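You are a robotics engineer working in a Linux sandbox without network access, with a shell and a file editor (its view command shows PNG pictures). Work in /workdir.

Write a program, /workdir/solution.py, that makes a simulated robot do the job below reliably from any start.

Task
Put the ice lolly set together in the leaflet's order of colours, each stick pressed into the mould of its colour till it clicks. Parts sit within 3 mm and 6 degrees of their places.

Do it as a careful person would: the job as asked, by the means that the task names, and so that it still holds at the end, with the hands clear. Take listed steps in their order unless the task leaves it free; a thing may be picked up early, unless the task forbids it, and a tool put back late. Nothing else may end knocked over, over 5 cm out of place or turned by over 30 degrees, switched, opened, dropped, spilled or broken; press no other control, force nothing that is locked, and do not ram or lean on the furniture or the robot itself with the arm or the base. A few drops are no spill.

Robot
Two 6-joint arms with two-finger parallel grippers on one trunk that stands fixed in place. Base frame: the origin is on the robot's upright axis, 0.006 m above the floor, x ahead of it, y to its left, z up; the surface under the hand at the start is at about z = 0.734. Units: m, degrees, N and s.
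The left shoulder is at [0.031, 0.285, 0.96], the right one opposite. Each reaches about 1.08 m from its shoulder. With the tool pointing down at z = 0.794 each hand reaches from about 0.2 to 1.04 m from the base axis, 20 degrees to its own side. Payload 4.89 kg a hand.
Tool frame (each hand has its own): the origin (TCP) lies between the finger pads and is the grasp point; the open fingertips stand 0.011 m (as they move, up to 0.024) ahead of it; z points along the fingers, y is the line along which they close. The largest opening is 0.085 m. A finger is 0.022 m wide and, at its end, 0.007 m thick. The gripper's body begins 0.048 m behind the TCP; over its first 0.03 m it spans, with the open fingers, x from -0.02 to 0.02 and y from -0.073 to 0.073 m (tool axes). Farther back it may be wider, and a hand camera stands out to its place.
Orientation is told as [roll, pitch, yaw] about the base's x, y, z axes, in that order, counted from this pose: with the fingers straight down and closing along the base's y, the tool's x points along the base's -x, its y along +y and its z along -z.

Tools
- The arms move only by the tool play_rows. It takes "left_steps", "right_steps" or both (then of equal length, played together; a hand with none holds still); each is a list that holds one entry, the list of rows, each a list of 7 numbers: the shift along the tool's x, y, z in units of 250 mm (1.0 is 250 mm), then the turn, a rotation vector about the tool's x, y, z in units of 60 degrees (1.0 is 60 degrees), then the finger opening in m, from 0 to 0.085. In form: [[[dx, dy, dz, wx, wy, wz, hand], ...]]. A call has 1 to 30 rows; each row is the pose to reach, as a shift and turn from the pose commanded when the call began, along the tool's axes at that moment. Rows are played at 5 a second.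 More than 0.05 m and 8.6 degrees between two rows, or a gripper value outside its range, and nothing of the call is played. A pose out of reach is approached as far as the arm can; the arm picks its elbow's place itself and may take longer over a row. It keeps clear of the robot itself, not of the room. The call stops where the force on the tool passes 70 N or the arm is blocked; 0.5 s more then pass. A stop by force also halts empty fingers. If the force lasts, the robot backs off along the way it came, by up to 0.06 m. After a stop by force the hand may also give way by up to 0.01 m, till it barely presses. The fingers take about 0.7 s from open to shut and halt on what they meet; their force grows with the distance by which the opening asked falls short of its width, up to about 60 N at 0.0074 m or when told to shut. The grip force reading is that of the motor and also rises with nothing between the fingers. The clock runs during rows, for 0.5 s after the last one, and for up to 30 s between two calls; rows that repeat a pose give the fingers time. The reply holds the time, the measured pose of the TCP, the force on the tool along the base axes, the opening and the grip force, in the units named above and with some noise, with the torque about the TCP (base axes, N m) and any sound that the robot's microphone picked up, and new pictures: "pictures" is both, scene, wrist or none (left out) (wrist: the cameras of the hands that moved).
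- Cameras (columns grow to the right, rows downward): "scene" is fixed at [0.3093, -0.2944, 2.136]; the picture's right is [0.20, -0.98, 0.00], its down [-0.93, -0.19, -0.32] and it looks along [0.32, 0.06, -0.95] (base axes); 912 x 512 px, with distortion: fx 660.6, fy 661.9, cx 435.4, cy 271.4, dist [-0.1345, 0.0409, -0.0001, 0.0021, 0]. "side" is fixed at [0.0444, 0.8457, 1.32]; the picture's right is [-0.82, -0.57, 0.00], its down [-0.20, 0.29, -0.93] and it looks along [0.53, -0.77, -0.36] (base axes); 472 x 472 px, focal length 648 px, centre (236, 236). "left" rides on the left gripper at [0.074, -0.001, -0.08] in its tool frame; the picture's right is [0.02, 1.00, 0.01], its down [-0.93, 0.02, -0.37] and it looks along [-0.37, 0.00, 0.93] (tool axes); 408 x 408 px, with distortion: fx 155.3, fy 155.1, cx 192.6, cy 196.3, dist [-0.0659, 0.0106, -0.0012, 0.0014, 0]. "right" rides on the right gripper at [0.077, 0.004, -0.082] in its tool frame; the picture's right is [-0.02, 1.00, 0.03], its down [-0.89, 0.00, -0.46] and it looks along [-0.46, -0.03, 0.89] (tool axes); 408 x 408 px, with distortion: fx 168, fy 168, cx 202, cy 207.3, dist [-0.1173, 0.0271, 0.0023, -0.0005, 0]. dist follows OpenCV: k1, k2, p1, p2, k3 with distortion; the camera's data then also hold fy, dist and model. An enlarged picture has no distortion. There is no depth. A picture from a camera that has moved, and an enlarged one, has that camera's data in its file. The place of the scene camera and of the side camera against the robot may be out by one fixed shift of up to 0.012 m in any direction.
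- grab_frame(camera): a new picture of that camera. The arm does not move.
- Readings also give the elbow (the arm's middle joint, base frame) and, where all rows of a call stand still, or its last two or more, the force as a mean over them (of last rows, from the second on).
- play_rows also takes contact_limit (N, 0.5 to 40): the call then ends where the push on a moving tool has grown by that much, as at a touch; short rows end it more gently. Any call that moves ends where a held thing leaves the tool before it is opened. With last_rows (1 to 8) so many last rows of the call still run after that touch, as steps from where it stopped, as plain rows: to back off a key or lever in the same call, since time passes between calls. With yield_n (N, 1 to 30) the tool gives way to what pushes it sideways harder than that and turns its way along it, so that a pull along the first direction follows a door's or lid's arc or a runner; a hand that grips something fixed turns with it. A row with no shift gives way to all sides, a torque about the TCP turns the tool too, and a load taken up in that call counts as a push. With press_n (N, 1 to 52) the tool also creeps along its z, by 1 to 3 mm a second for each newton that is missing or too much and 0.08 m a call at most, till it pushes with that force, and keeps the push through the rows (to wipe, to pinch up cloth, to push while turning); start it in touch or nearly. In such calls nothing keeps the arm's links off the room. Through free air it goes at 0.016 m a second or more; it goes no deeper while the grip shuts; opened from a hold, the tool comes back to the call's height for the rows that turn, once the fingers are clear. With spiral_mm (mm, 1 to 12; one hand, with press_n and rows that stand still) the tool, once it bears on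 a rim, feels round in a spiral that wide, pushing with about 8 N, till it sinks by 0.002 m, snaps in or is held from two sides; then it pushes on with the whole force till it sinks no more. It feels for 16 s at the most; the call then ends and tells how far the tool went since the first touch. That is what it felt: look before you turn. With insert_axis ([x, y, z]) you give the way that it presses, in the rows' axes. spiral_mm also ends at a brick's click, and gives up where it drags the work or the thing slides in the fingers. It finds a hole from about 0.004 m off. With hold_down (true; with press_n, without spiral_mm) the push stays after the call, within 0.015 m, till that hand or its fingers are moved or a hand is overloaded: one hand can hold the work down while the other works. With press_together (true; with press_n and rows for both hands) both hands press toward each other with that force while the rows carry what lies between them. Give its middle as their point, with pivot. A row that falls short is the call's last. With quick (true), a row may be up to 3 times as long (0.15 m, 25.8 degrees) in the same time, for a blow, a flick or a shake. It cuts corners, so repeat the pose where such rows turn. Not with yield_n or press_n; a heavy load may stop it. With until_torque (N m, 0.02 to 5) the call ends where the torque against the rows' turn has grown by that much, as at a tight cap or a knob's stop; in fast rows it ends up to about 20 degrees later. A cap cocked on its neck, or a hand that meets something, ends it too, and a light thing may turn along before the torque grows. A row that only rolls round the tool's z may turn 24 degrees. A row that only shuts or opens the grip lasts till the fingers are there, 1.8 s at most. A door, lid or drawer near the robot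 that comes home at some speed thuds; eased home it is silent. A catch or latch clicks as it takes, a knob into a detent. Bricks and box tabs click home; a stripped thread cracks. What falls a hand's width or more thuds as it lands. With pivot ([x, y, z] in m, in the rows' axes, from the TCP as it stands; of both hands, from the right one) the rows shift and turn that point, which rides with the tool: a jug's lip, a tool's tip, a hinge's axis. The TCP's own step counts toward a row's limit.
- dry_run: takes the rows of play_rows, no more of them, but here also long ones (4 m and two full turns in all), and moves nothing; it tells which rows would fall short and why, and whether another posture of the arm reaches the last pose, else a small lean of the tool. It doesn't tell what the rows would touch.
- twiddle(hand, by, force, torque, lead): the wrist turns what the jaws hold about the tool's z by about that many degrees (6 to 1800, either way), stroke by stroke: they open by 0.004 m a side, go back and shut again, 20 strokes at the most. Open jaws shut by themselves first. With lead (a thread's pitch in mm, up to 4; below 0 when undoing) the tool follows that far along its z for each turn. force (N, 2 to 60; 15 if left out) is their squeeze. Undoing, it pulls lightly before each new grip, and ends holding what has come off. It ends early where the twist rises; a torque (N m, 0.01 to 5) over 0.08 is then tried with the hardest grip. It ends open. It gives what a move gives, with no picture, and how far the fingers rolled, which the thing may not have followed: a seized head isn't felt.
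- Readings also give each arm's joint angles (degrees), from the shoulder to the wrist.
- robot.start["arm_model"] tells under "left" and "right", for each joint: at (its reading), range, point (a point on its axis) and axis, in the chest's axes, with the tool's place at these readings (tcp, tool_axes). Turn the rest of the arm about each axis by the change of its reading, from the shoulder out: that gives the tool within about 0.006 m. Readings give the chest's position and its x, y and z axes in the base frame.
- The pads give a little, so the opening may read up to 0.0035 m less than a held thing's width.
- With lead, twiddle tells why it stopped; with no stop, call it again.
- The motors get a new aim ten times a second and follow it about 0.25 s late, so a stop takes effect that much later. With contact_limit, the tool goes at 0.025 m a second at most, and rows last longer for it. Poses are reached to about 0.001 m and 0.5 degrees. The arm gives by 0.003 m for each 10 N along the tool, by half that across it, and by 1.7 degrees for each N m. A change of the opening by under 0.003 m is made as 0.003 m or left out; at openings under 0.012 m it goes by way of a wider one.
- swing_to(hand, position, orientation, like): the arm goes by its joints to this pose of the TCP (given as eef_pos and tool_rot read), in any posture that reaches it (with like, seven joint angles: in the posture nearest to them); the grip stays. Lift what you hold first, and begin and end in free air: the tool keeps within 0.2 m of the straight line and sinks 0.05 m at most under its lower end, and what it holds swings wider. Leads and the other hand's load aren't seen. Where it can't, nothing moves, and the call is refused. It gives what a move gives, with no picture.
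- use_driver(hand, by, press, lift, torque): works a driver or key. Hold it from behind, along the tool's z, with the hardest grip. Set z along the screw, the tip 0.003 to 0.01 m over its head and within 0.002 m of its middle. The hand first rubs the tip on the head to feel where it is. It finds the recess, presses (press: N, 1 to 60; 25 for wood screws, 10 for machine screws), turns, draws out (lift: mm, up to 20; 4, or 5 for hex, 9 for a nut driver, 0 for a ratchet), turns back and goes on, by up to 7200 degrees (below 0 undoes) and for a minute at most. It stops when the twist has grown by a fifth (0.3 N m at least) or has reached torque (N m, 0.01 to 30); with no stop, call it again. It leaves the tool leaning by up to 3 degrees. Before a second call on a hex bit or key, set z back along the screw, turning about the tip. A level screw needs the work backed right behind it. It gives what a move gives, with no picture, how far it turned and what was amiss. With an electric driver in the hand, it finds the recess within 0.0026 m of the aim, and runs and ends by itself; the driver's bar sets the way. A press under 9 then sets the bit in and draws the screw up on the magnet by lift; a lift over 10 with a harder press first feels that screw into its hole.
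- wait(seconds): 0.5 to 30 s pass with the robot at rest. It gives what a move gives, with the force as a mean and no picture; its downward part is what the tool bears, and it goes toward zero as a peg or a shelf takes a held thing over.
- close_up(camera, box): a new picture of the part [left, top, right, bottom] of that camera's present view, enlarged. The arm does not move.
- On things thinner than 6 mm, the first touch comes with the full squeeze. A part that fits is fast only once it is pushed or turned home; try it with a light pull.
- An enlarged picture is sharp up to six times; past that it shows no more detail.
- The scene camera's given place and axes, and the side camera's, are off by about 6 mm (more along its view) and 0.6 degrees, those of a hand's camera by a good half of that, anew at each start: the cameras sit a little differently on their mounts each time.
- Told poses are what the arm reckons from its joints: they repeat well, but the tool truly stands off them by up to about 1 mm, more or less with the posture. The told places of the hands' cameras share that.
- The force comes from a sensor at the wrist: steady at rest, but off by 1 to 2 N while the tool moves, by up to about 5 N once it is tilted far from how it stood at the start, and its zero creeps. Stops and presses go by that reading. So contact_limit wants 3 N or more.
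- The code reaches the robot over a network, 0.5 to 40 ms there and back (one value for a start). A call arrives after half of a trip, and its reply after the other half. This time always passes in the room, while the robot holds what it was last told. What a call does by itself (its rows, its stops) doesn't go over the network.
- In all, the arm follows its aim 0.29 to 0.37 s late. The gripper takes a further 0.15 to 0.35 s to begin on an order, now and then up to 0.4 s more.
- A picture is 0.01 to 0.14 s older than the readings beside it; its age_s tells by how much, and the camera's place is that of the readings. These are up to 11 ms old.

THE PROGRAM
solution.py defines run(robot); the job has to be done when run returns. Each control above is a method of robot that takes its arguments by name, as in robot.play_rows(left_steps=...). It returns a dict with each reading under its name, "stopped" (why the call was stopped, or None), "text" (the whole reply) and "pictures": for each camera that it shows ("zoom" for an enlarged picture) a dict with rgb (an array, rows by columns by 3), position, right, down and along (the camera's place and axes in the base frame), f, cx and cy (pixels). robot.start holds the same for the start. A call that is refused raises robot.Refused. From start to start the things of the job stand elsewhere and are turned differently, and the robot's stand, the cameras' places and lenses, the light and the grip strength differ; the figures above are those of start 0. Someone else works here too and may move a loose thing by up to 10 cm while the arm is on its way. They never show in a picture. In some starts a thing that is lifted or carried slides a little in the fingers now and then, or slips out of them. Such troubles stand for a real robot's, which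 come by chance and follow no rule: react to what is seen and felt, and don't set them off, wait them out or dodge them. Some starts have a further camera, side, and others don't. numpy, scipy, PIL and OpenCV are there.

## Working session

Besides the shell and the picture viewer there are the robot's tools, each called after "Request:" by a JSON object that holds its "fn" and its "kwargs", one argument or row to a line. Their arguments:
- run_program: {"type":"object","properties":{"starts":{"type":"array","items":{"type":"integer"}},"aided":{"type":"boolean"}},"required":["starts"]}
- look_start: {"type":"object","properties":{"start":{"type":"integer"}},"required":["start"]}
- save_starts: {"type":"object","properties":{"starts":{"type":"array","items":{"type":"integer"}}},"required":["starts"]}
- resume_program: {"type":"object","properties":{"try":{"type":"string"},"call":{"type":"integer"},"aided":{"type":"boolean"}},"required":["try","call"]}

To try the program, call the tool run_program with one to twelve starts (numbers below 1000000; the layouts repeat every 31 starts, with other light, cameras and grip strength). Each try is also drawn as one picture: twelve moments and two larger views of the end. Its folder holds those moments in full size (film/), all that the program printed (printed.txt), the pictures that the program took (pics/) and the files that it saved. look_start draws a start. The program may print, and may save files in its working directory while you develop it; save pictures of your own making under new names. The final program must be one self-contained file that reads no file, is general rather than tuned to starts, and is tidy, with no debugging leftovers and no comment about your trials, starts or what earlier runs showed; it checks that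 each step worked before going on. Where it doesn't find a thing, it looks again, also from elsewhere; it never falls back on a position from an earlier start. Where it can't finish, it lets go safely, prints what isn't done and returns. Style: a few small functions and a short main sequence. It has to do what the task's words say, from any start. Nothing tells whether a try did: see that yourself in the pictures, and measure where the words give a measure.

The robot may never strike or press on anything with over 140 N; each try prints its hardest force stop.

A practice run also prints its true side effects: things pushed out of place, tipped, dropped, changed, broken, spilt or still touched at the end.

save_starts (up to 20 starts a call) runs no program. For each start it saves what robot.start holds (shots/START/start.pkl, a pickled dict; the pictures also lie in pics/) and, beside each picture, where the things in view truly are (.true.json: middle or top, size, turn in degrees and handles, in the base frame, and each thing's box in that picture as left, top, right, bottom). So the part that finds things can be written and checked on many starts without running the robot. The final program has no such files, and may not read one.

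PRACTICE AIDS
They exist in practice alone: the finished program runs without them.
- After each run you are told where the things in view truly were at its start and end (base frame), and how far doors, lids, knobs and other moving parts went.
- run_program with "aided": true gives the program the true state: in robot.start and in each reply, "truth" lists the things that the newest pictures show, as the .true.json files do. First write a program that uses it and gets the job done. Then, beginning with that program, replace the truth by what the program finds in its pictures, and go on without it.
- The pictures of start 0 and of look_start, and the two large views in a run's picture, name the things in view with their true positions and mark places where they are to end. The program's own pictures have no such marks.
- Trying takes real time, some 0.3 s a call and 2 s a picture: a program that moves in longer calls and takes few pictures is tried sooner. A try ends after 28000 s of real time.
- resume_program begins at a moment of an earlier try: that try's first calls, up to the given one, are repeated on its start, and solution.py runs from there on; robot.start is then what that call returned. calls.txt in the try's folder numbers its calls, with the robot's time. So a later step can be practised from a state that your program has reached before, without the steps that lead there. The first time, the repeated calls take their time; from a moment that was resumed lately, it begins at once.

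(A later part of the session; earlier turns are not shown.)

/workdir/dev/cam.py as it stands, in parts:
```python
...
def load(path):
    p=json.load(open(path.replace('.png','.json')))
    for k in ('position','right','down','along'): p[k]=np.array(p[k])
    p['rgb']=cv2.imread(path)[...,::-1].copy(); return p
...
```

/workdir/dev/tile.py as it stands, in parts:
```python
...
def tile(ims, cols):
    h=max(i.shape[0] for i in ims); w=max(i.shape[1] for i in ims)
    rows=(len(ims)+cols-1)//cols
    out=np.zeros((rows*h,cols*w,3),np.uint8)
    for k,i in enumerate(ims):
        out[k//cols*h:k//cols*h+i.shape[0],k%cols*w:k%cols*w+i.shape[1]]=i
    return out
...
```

```bash
cd /workdir && ls && cat dev/kin.py && cat dev/base1.py && cat dev/cam.py && cat dev/tile.py
```

```text
dev
pics
runs
shots
solution.py
start0
v
import numpy as np, cv2, pickle, time
from scipy.spatial.transform import Rotation
DOWN=np.diag([-1.,1,-1])
def pose(p=(0,0,0),R=np.eye(3)):
    T=np.eye(4); T[:3,:3]=R; T[:3,3]=p; return T
def shift(x=0,y=0,z=0): return pose((x,y,z))
def turn(axes,*a): return pose(R=Rotation.from_euler(axes,a if len(a)>1 else a[0],degrees=True).as_matrix())
inv=np.linalg.inv
UPPER,FORE,SIDEWAYS,WRIST,TOOL=0.425,0.392,0.134,0.1,0.242
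SH=np.array([0.06,0.42,0.96])
LIM=np.array([[-170,170],[-95,112],[2,164],[-66,273],[10,170],[-175,175.]])
MIR=np.diag([1.,-1,1,1])
def ik(side,T):
    if side=='right': T=MIR@T@MIR
    z=T[...,:3,2]; x=T[...,:3,0]
    W=T[...,:3,3]-TOOL*z-SH
    ph=np.arctan2(W[...,1],W[...,0])+np.arcsin(np.clip(SIDEWAYS/np.hypot(W[...,0],W[...,1]),-1,1))
    u=np.stack([np.cos(ph),np.sin(ph),0*ph],-1); v=np.stack([-np.sin(ph),np.cos(ph),0*ph],-1)
    a=np.cross(z,v); a/=np.linalg.norm(a,axis=-1,keepdims=True)
    P=W-WRIST*a; r=(P*u).sum(-1); h=P[...,2]
    with np.errstate(invalid='ignore'):
        el=np.arccos((r*r+h*h-UPPER**2-FORE**2)/(2*UPPER*FORE))
    q1=np.arctan2(r,h)-np.arctan2(FORE*np.sin(el),UPPER+FORE*np.cos(el))
    q4=q1+el+np.arctan2(a[...,2],(a*u).sum(-1))
    q5=np.arccos(-(z*v).sum(-1))
    q6=np.arctan2((np.cross(a,x)*z).sum(-1),-(a*x).sum(-1))
    return np.degrees(np.stack([-ph,q1,el,q4,q5,q6],-1))
def fk(side,q):
    T=pose(SH)@turn('z',-q[0])@turn('y',q[1])@shift(z=UPPER)@turn('y',q[2])@shift(z=FORE)@turn('y',-q[3])@shift(WRIST,-SIDEWAYS)@turn('x',q[4]-90)@turn('z',q[5])@pose((0,0,-TOOL),DOWN)
    return MIR@T@MIR if side=='right' else T
def tool(o,side): return pose(o[side+'_eef_pos'])@turn('xyz',*o[side+'_tool_rot'])@pose(R=DOWN)
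def down(p,yaw=0): return pose(p)@turn('z',yaw)@pose(R=DOWN)
def ok(side,T):
    q=ik(side,T); return ((q>LIM[:,0]+2)&(q<LIM[:,1]-2)).all(-1)
def project(p, X):
    X=np.asarray(X,float); d=X-np.asarray(p['position'])
    z=d@np.asarray(p['along']); x=d@np.asarray(p['right'])/z; y=d@np.asarray(p['down'])/z
    if p.get('dist') is not None:
        k1,k2,p1,p2,k3=p['dist']; r2=x*x+y*y; g=1+r2*(k1+r2*(k2+r2*k3))
        x,y=x*g+2*p1*x*y+p2*(r2+2*x*x), y*g+p1*(r2+2*y*y)+2*p2*x*y
    return np.stack([p['cx']+p['f']*x,p['cy']+p.get('fy',p['f'])*y],-1)
def campose(p): return pose(p['position'],np.array([p['right'],p['down'],p['along']]).T)
class Arm:
    def __init__(s,robot,side):
        s.r=robot; s.side=side; s.upd(robot.start); s.g=0.085
        if side in robot.start['pictures']:
            s.pic=robot.start['pictures'][side]; s.cam=inv(s.T)@campose(s.pic)
    def upd(s,o):
        s.o=o; s.T=tool(o,s.side); s.q=np.delete(o[s.side+'_joint angles'],2)
    def play(s,Ts,g=None,say=False,**kw):
        if g is not None: s.g=g
        rows=[]
        for T in Ts:
            D=inv(s.T)@T; rows.append([float(v) for v in (*(D[:3,3]/0.25),*(Rotation.from_matrix(D[:3,:3]).as_rotvec(degrees=True)/60),s.g)])
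        o=s.r.play_rows(**{s.side+'_steps':[rows]},**kw); s.upd(o)
        if say or o['stopped']: s.say(str(say))
        return o
    def say(s,tag):
        o=s.o; k=s.side
        extra={a:b for a,b in o.items() if not a.startswith(('left_','right_','chest','left joints','right joints','stopped')) and a not in('stopped','text','time','truth','pictures')}
        print(tag,k[0],o['time'],o[k+'_eef_pos'],o[k+'_tool_rot'],'F',o[k+'_wrist_force'],o[k+'_torque'],'g',o[k+'_grip_width'],o[k+'_grip_force'],(o['stopped'] or '')[11:75],extra or '')
    def line(s,T,g=None,step=0.04,hold=0,**kw):
        D=inv(s.T)@T; d=D[:3,3]; w=Rotation.from_matrix(D[:3,:3]).as_rotvec()
        n=int(max(1,np.ceil(np.linalg.norm(d)/step),np.ceil(np.degrees(np.linalg.norm(w))/8)))
        return s.play([s.T@pose(d*k/n,Rotation.from_rotvec(w*k/n).as_matrix()) for k in list(range(1,n+1))+[n]*hold],g,**kw)
    def go(s,T,g=None,**kw):
        q=ik(s.side,T); assert ok(s.side,T),(q,T)
        q0=ik(s.side,s.T); n=2
        while True:
            Ts=[fk(s.side,q0+(q-q0)*k/n) for k in range(n+1)]
            Ds=[inv(a)@b for a,b in zip(Ts,Ts[1:])]
            if all(np.linalg.norm(D[:3,3])<0.045 and Rotation.from_matrix(D[:3,:3]).magnitude()<0.14 for D in Ds): break
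            n+=1
        Ts=Ts[1:]
        for k in range(0,n,20): o=s.play(Ts[k:k+20],g,**kw)
        return o
    def grip(s,g,**kw): return s.play([s.T],g,**kw)
    def look(s,X,half):
        C=s.T@s.cam; p=dict(s.pic,position=C[:3,3],right=C[:3,0],down=C[:3,1],along=C[:3,2])
        return zoom(s.r,s.side,p,X,half)
def zoom(robot,cam,pic,X,half):
    half=half*pic['f']/np.dot(np.array(X)-pic['position'],pic['along'])
    u,v=project(pic,X); h,w=pic['rgb'].shape[:2]; u=np.clip(u,half,w-half); v=np.clip(v,half,h-half)
    o=robot.close_up(camera=cam,box=[int(u-half),int(v-half),int(u+half),int(v+half)])
    return o
import numpy as np, cv2, pickle, json
def project(p, X):
    X=np.asarray(X,float); d=X-np.asarray(p['position'])
    z=d@np.asarray(p['along']); x=d@np.asarray(p['right'])/z; y=d@np.asarray(p['down'])/z
    if p.get('dist') is not None:
        k1,k2,p1,p2,k3=p['dist']; r2=x*x+y*y; g=1+r2*(k1+r2*(k2+r2*k3))
        x,y=x*g+2*p1*x*y+p2*(r2+2*x*x), y*g+p1*(r2+2*y*y)+2*p2*x*y
    return np.stack([p['cx']+p['f']*x,p['cy']+p.get('fy',p['f'])*y],-1)
def ortho(p,z,x0,x1,y0,y1,res):
    xs=np.arange(x1,x0,-res); ys=np.arange(y1,y0,-res)
    X=np.stack(np.broadcast_arrays(xs[:,None],ys[None,:],z),-1)
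    uv=project(p,X).astype(np.float32)
    return cv2.remap(p['rgb'],uv[...,0],uv[...,1],cv2.INTER_CUBIC)
def start(s): return pickle.load(open(f'/workdir/shots/{s}/start.pkl','rb'))
def truth(s):
    th={}
    import glob
    for f in glob.glob(f'/workdir/shots/{s}/pics/*.true.json'):
        for t in json.load(open(f))['things']:
            th[(t['name'],tuple(t['centre']))]=t
    return list(th.values())
def load(path):
    p=json.load(open(path.replace('.png','.json')))
    for k in ('position','right','down','along'): p[k]=np.array(p[k])
    p['rgb']=cv2.imread(path)[...,::-1].copy(); return p
def local(p,c,yaw,z,hx,hy,res):
    a=np.radians(yaw); ex=np.array([np.cos(a),np.sin(a),0]); ey=np.array([-np.sin(a),np.cos(a),0])
    xs=np.arange(-hx,hx,res); ys=np.arange(hy,-hy,-res)
    X=np.array([c[0],c[1],z])+xs[None,:,None]*ex+ys[:,None,None]*ey
    uv=project(p,X).astype(np.float32)
    return cv2.remap(p['rgb'],uv[...,0],uv[...,1],cv2.INTER_CUBIC)
import cv2, numpy as np, sys
def tile(ims, cols):
    h=max(i.shape[0] for i in ims); w=max(i.shape[1] for i in ims)
    rows=(len(ims)+cols-1)//cols
    out=np.zeros((rows*h,cols*w,3),np.uint8)
    for k,i in enumerate(ims):
        out[k//cols*h:k//cols*h+i.shape[0],k%cols*w:k%cols*w+i.shape[1]]=i
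    return out
if __name__=='__main__':
    out=sys.argv[1]; cols=int(sys.argv[2]); sc=float(sys.argv[3])
    ims=[]
    for f in sys.argv[4:]:
        i=cv2.imread(f); i=cv2.resize(i,None,fx=sc,fy=sc,interpolation=cv2.INTER_AREA if sc<1 else cv2.INTER_CUBIC)
        cv2.putText(i,f[-28:],(3,12),0,0.4,(0,255,255),1); ims.append(i)
    cv2.imwrite(out,tile(ims,cols))
```

```bash
cd /workdir && ls runs runs/011_start0 dev v | head -150; sed -n '/def run/,$p' solution.py
```

```text
dev:
base0.py
base1.py
cam.py
kin.py
tile.py

runs:
002_start1
004_start12
005_start12
006_start12
007_start12
008_start12
009_start12
010_start12
011_start0
011_start11
011_start17
011_start19
011_start21
011_start28
011_start29
011_start9

runs/011_start0:
calls.txt
data.pkl
film
film.png
pics
printed.txt
solution.py

v:
a.jpg
def run(robot):
    L=Arm(robot,'left'); R=Arm(robot,'right'); sc=robot.start['pictures']['scene']
    L.go(down([0.33,0.45,1.03])); R.go(down([0.33,-0.45,1.03]))
    o=robot.grab_frame(camera='scene'); T=o['truth']; D={'truth':T,'frame':o['pictures']['scene'],'views':[]}
    g=lambda n:[t for t in T if t['name']==n]
    def keep(tag,cam,o,t=None,A=None):
        D['views'].append(dict(tag=tag,cam=cam,pic=o['pictures']['zoom'],t=t,truth=o['truth'],T=A and A.T,g=A and A.o[cam+'_grip_width'],mount=A and A.cam))
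    st=g('lolly stand')[0]; c=np.array(st['centre'])-[0,0,.03]
    for n in ('lolly stand','lolly rack','mould board','stick board'):
        if g(n): keep(n,'scene',zoom(robot,'scene',sc,g(n)[0]['centre'],0.17),g(n)[0])
    keep('leaflet','scene',zoom(robot,'scene',sc,[1.1,c[1],0.82],0.22))
    keep('panel','scene',zoom(robot,'scene',sc,[1.06,c[1]-.13,0.78],0.09))
    P=g('lolly mould')+g('lolly stick')
    for t in P: keep('part','scene',zoom(robot,'scene',sc,t['centre'],0.075),t)
    def view(A,X,dist,dyaw):
        sy=0.42 if A.side=='left' else -0.42
        h=np.degrees(np.arctan2(X[1]-sy,X[0]-.06))
        for lean in range(0,50,5):
            Rm=(turn('z',h)@turn('y',-lean)@turn('z',dyaw)@pose(R=DOWN))
            Tt=pose(X)@Rm@pose(-(A.cam@shift(z=dist))[:3,3])
            if ok(A.side,Tt) and ik(A.side,Tt)[2]>20: A.go(Tt,0.085); return True
    for A,n in ((L,'lolly rack'),(R,'stick board')):
        for X,dy in ((c,-55),(c,55))+(((np.array(g(n)[0]['centre']),0),) if g(n) else ()):
            if view(A,X,0.33,dy): keep('cal',A.side,A.look(X,0.2),None,A)
        Q=sorted(g('lolly mould' if A is L else 'lolly stick'),key=lambda t:-t['tilt']-t['centre'][0])
        for t in Q[:3]+Q[5:]:
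            X=np.array(t['centre'])
            if view(A,X,0.29,0): keep('look',A.side,A.look(X,0.075),t,A)
        A.go(down([0.33,0.45 if A is L else -0.45,1.03]))
    pickle.dump(D,open('data.pkl','wb'))
```

View /workdir/start0/pics/000_scene.png

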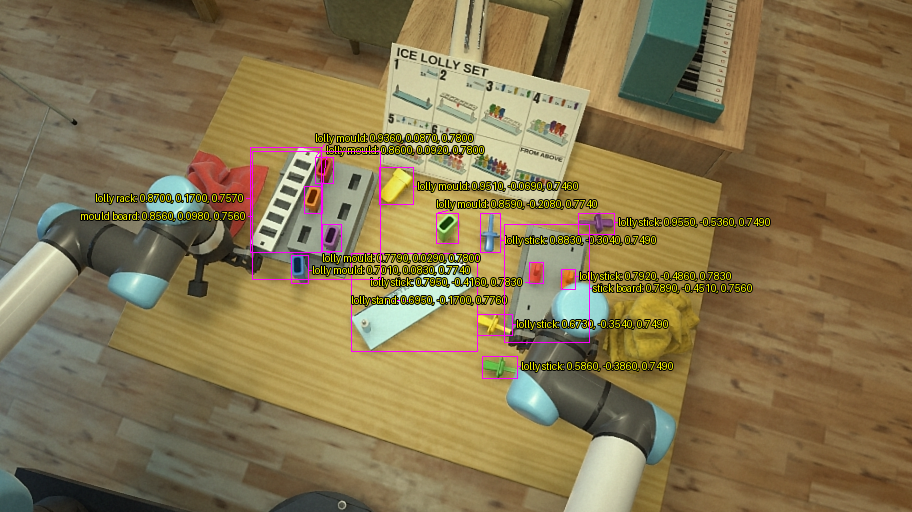

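```bash
cd /workdir && rm -f v/*.jpg && cat > /tmp/a.py <<'E'
import pickle,sys,cv2,numpy as np
sys.path.insert(0,'dev')
from tile import tile
D=pickle.load(open('runs/011_start0/data.pkl','rb'))
for i,v in enumerate(D['views']): print(i,v['tag'],v['cam'],v['pic']['rgb'].shape,round(v['pic']['f']),v['t'] and v['t']['name'])
print(D['truth'][0]); print(D['views'][0]['pic'].keys())
ims=[D['frame']['rgb']]+[v['pic']['rgb'] for v in D['views'][:5]]
cv2.imwrite('v/a.jpg',tile(ims,2)[...,::-1])
ims=[v['pic']['rgb'] for v in D['views'] if v['cam']!='scene']
cv2.imwrite('v/b.jpg',tile(ims,5)[...,::-1])
E
python3 /tmp/a.py
```

```text
0 lolly stand scene (514, 912, 3) 2125 lolly stand
1 lolly rack scene (514, 912, 3) 2230 lolly rack
2 leaflet scene (514, 912, 3) 1717 None
3 panel scene (514, 912, 3) 4285 None
4 part scene (514, 912, 3) 5066 lolly mould
5 part scene (514, 912, 3) 5180 lolly mould
6 part scene (514, 912, 3) 4877 lolly mould
7 part scene (514, 912, 3) 4963 lolly mould
8 part scene (514, 912, 3) 5073 lolly mould
9 part scene (514, 912, 3) 5045 lolly mould
10 part scene (514, 912, 3) 4721 lolly stick
11 part scene (514, 912, 3) 4826 lolly stick
12 part scene (514, 912, 3) 5136 lolly stick
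13 part scene (514, 912, 3) 5080 lolly stick
14 part scene (514, 912, 3) 4820 lolly stick
15 part scene (514, 912, 3) 4832 lolly stick
16 cal left (408, 408, 3) 322 None
17 cal left (408, 408, 3) 321 None
18 cal left (408, 408, 3) 318 None
19 look left (408, 408, 3) 774 lolly mould
20 look left (408, 408, 3) 783 lolly mould
21 look left (408, 408, 3) 775 lolly mould
22 look left (408, 408, 3) 783 lolly mould
23 cal right (408, 408, 3) 307 None
24 cal right (408, 408, 3) 307 None
25 look right (408, 408, 3) 774 lolly stick
26 look right (408, 408, 3) 774 lolly stick
27 look right (408, 408, 3) 774 lolly stick
28 look right (408, 408, 3) 774 lolly stick
{'name': 'lolly stand', 'centre': [0.695, -0.17, 0.776], 'size': [0.276, 0.086, 0.084], 'yaw': 135.0, 'tilt': 0, 'foot_top_z': [0.734, 0.818]}
dict_keys(['position', 'right', 'down', 'along', 'f', 'cx', 'cy', 'age_s', 'rgb'])
```

View /workdir/v/a.jpg

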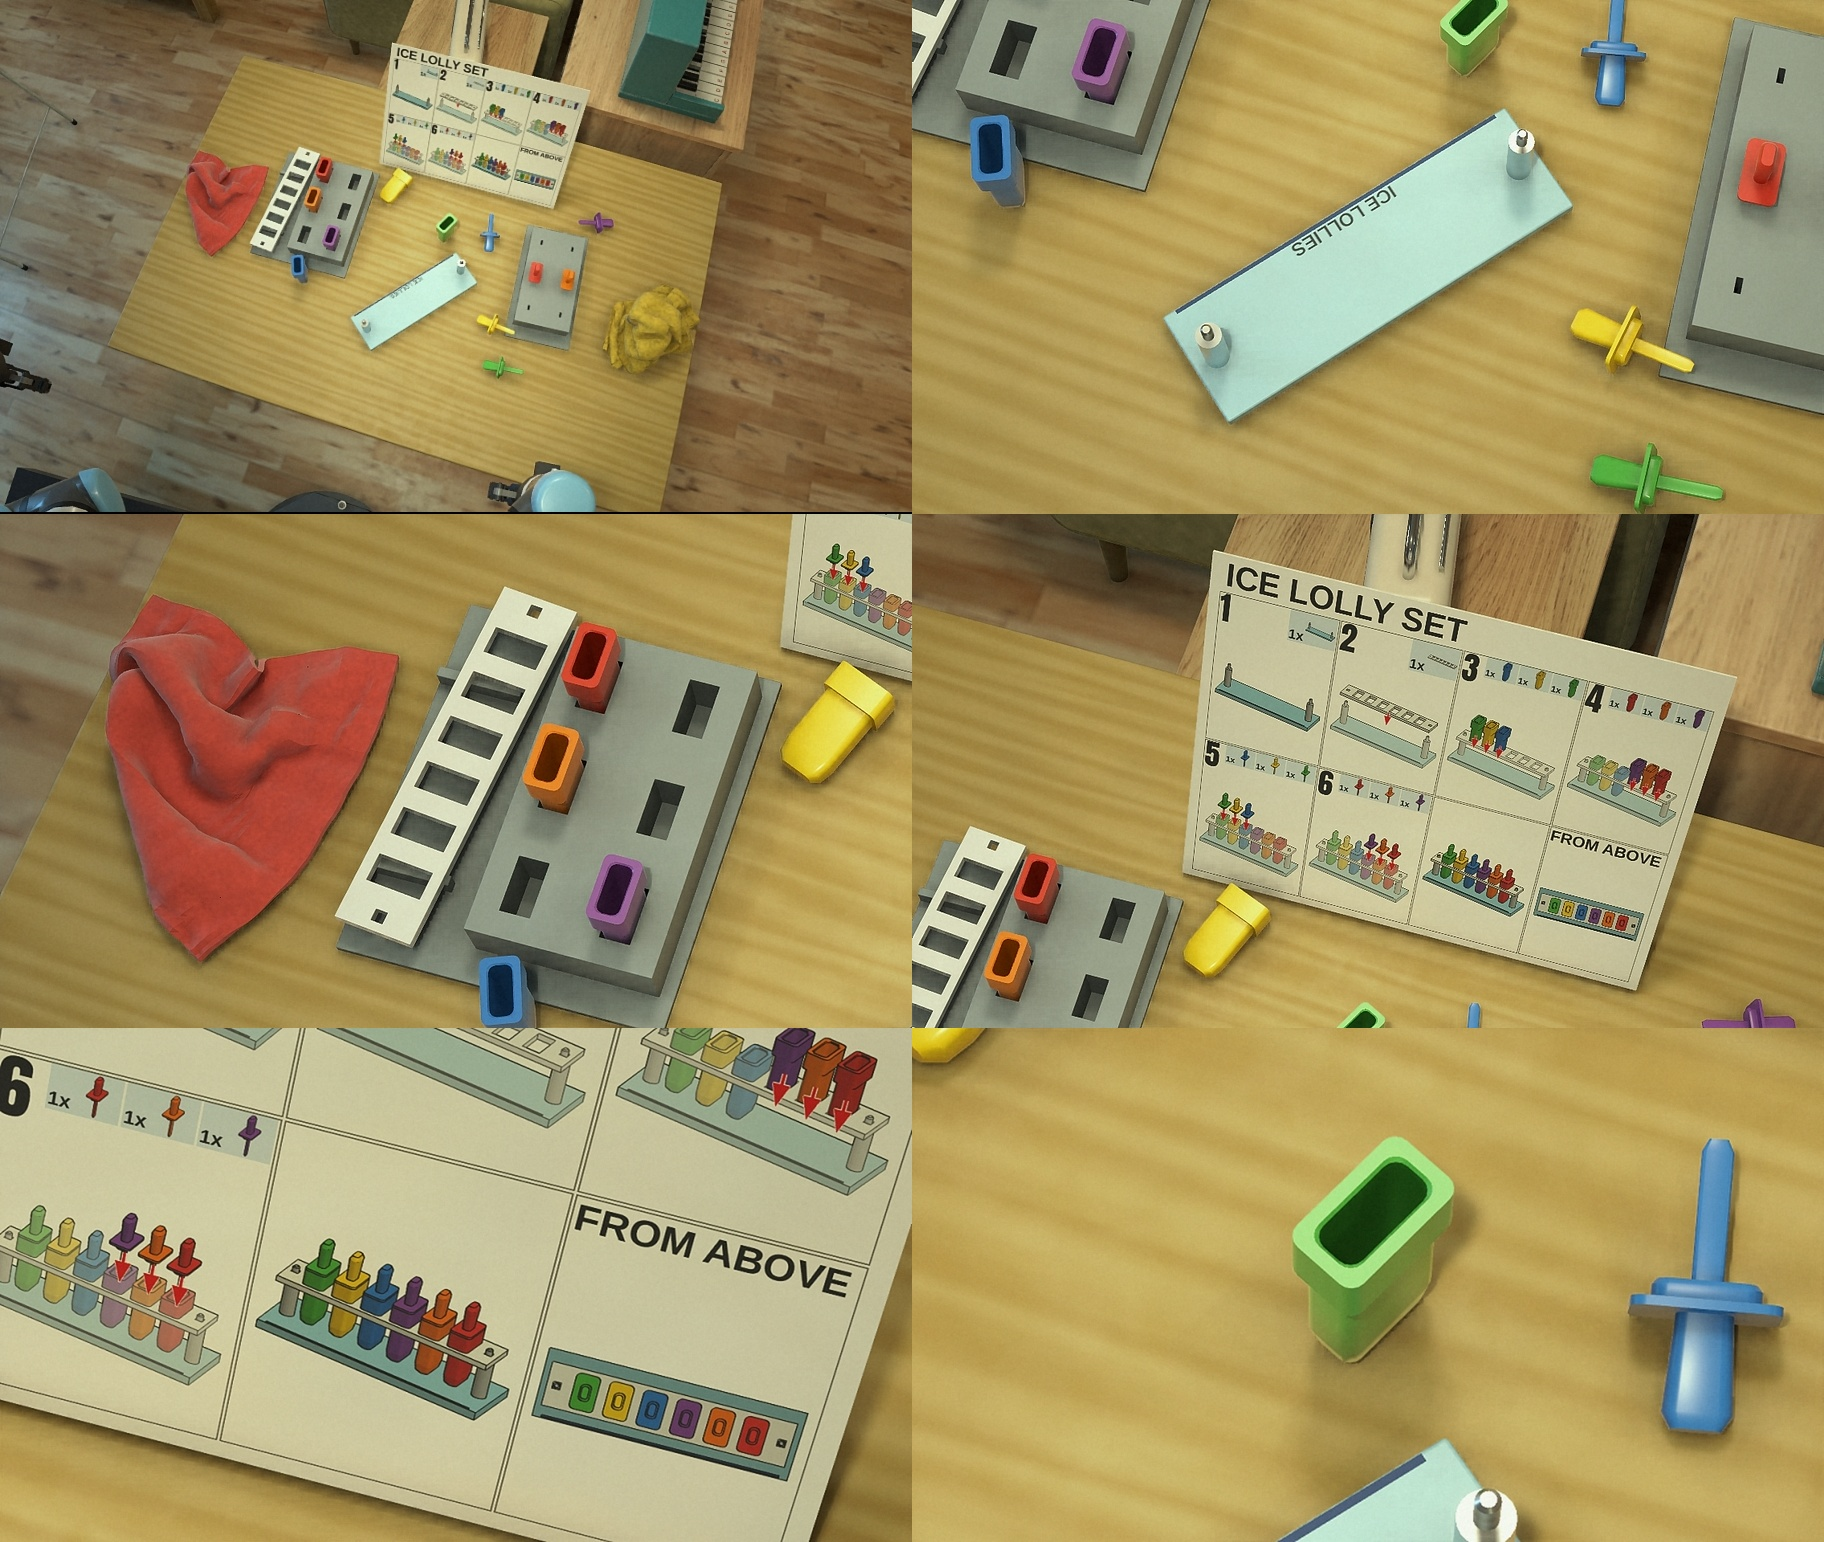

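View /workdir/v/b.jpg

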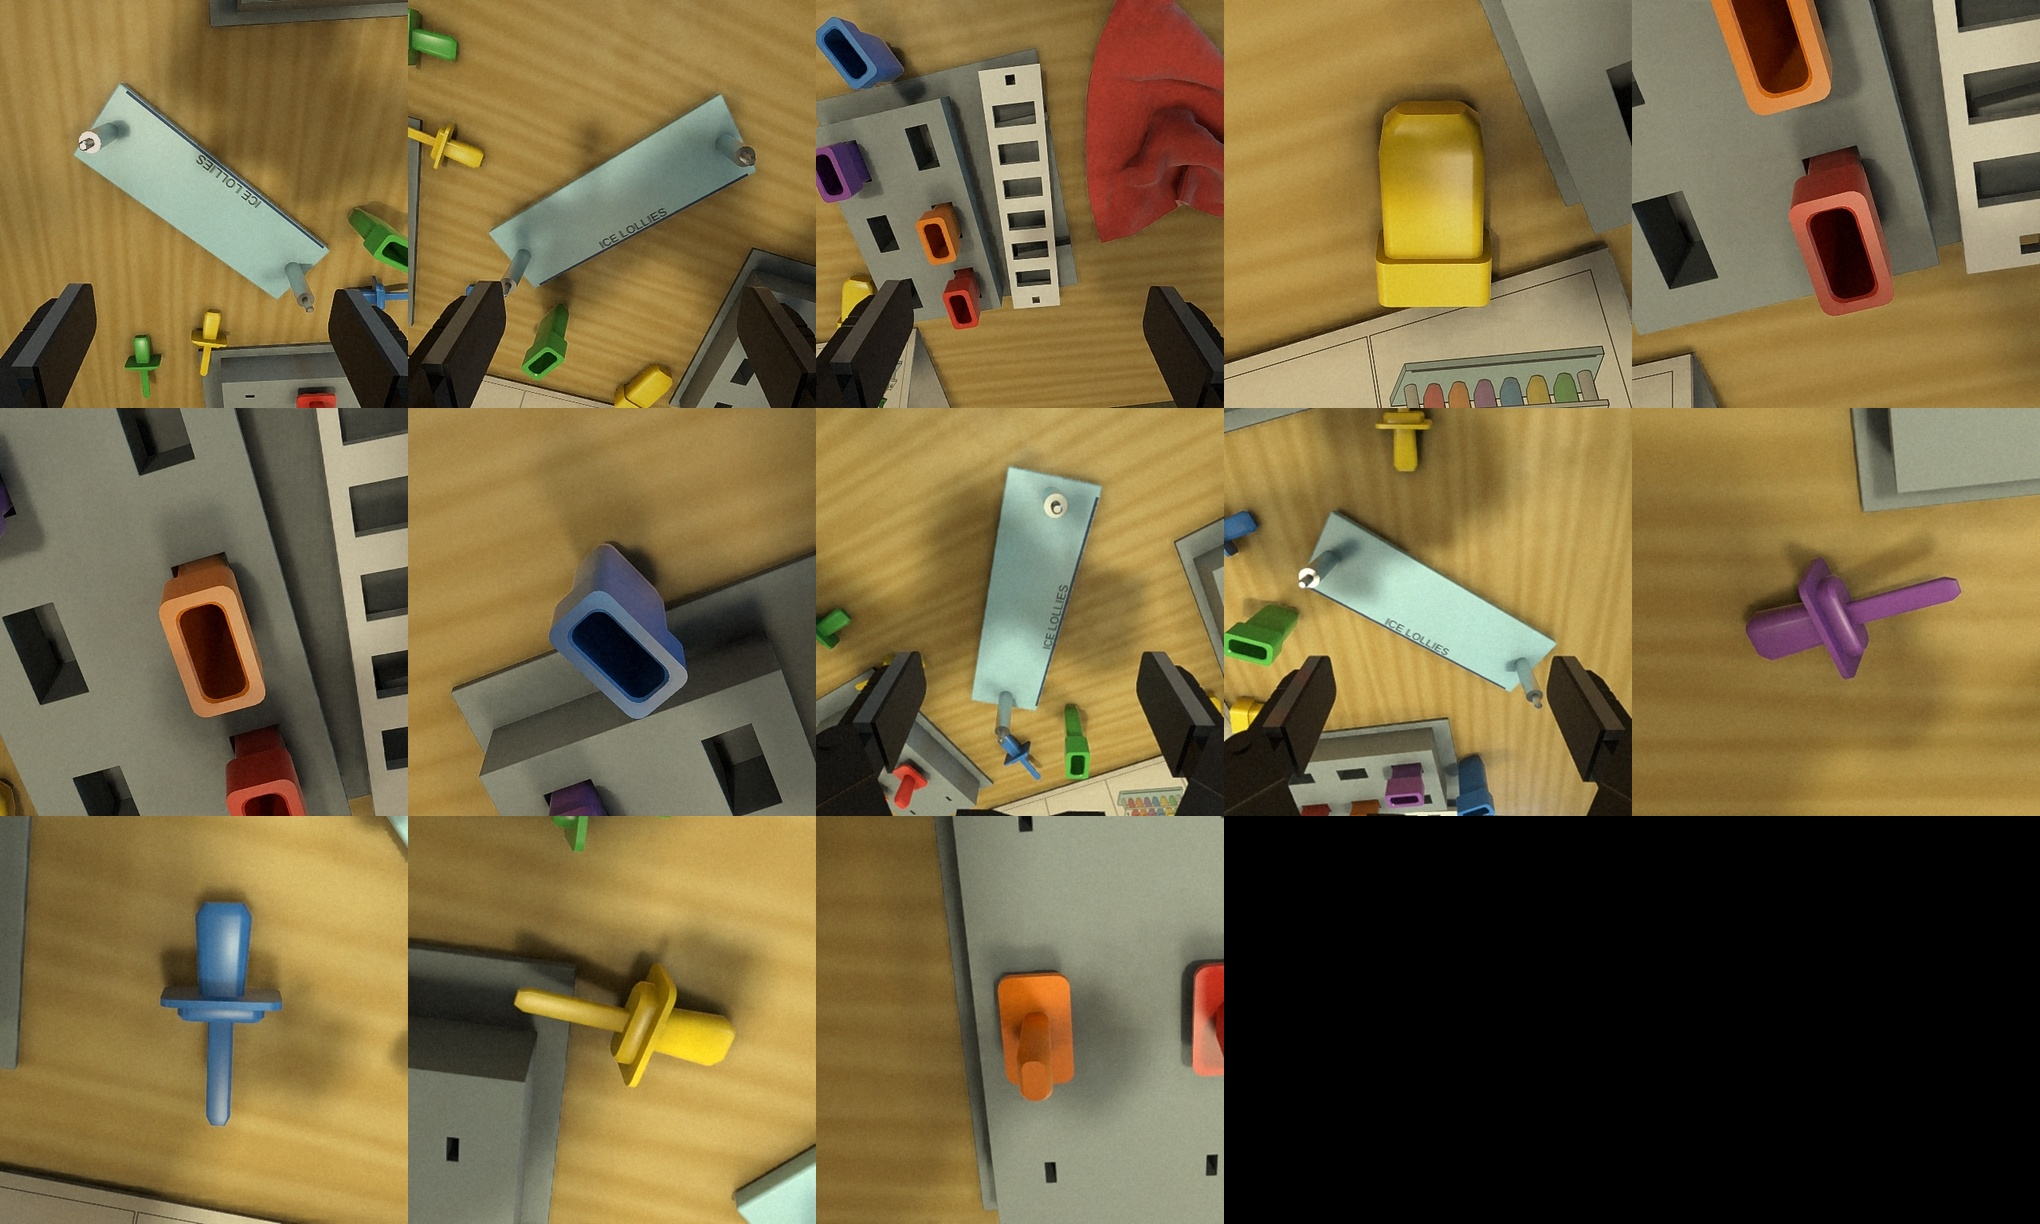

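```bash
cd /workdir && ls runs/007_start12/pics/*.png | head -30; rm -f v/*.jpg; cat > /tmp/a.py <<'E'
import pickle,sys,cv2,numpy as np
sys.path.insert(0,'dev')
from tile import tile
ims=[]
for s in (0,11,21):
    D=pickle.load(open(f'runs/011_start{s}/data.pkl','rb'))
    for cam in ('left','right'):
        v=[v for v in D['views'] if v['tag']=='cal' and v['cam']==cam][0]
        im=v['pic']['rgb'][204:]; im=(255*(im/255.)**0.6).astype(np.uint8)
        ims.append(cv2.resize(im,None,fx=2,fy=2,interpolation=cv2.INTER_CUBIC))
cv2.imwrite('v/a.jpg',tile(ims,2)[...,::-1])
E
python3 /tmp/a.py
```

```text
runs/007_start12/pics/000_left.png
runs/007_start12/pics/000_right.png
runs/007_start12/pics/000_scene.png
runs/007_start12/pics/000_side.png
runs/007_start12/pics/010_zoom.png
runs/007_start12/pics/011_zoom.png
runs/007_start12/pics/014_zoom.png
runs/007_start12/pics/015_zoom.png
runs/007_start12/pics/028_zoom.png
runs/007_start12/pics/030_zoom.png
runs/007_start12/pics/032_zoom.png
runs/007_start12/pics/035_zoom.png
runs/007_start12/pics/045_zoom.png
runs/007_start12/pics/046_zoom.png
runs/007_start12/pics/049_zoom.png
runs/007_start12/pics/050_zoom.png
```

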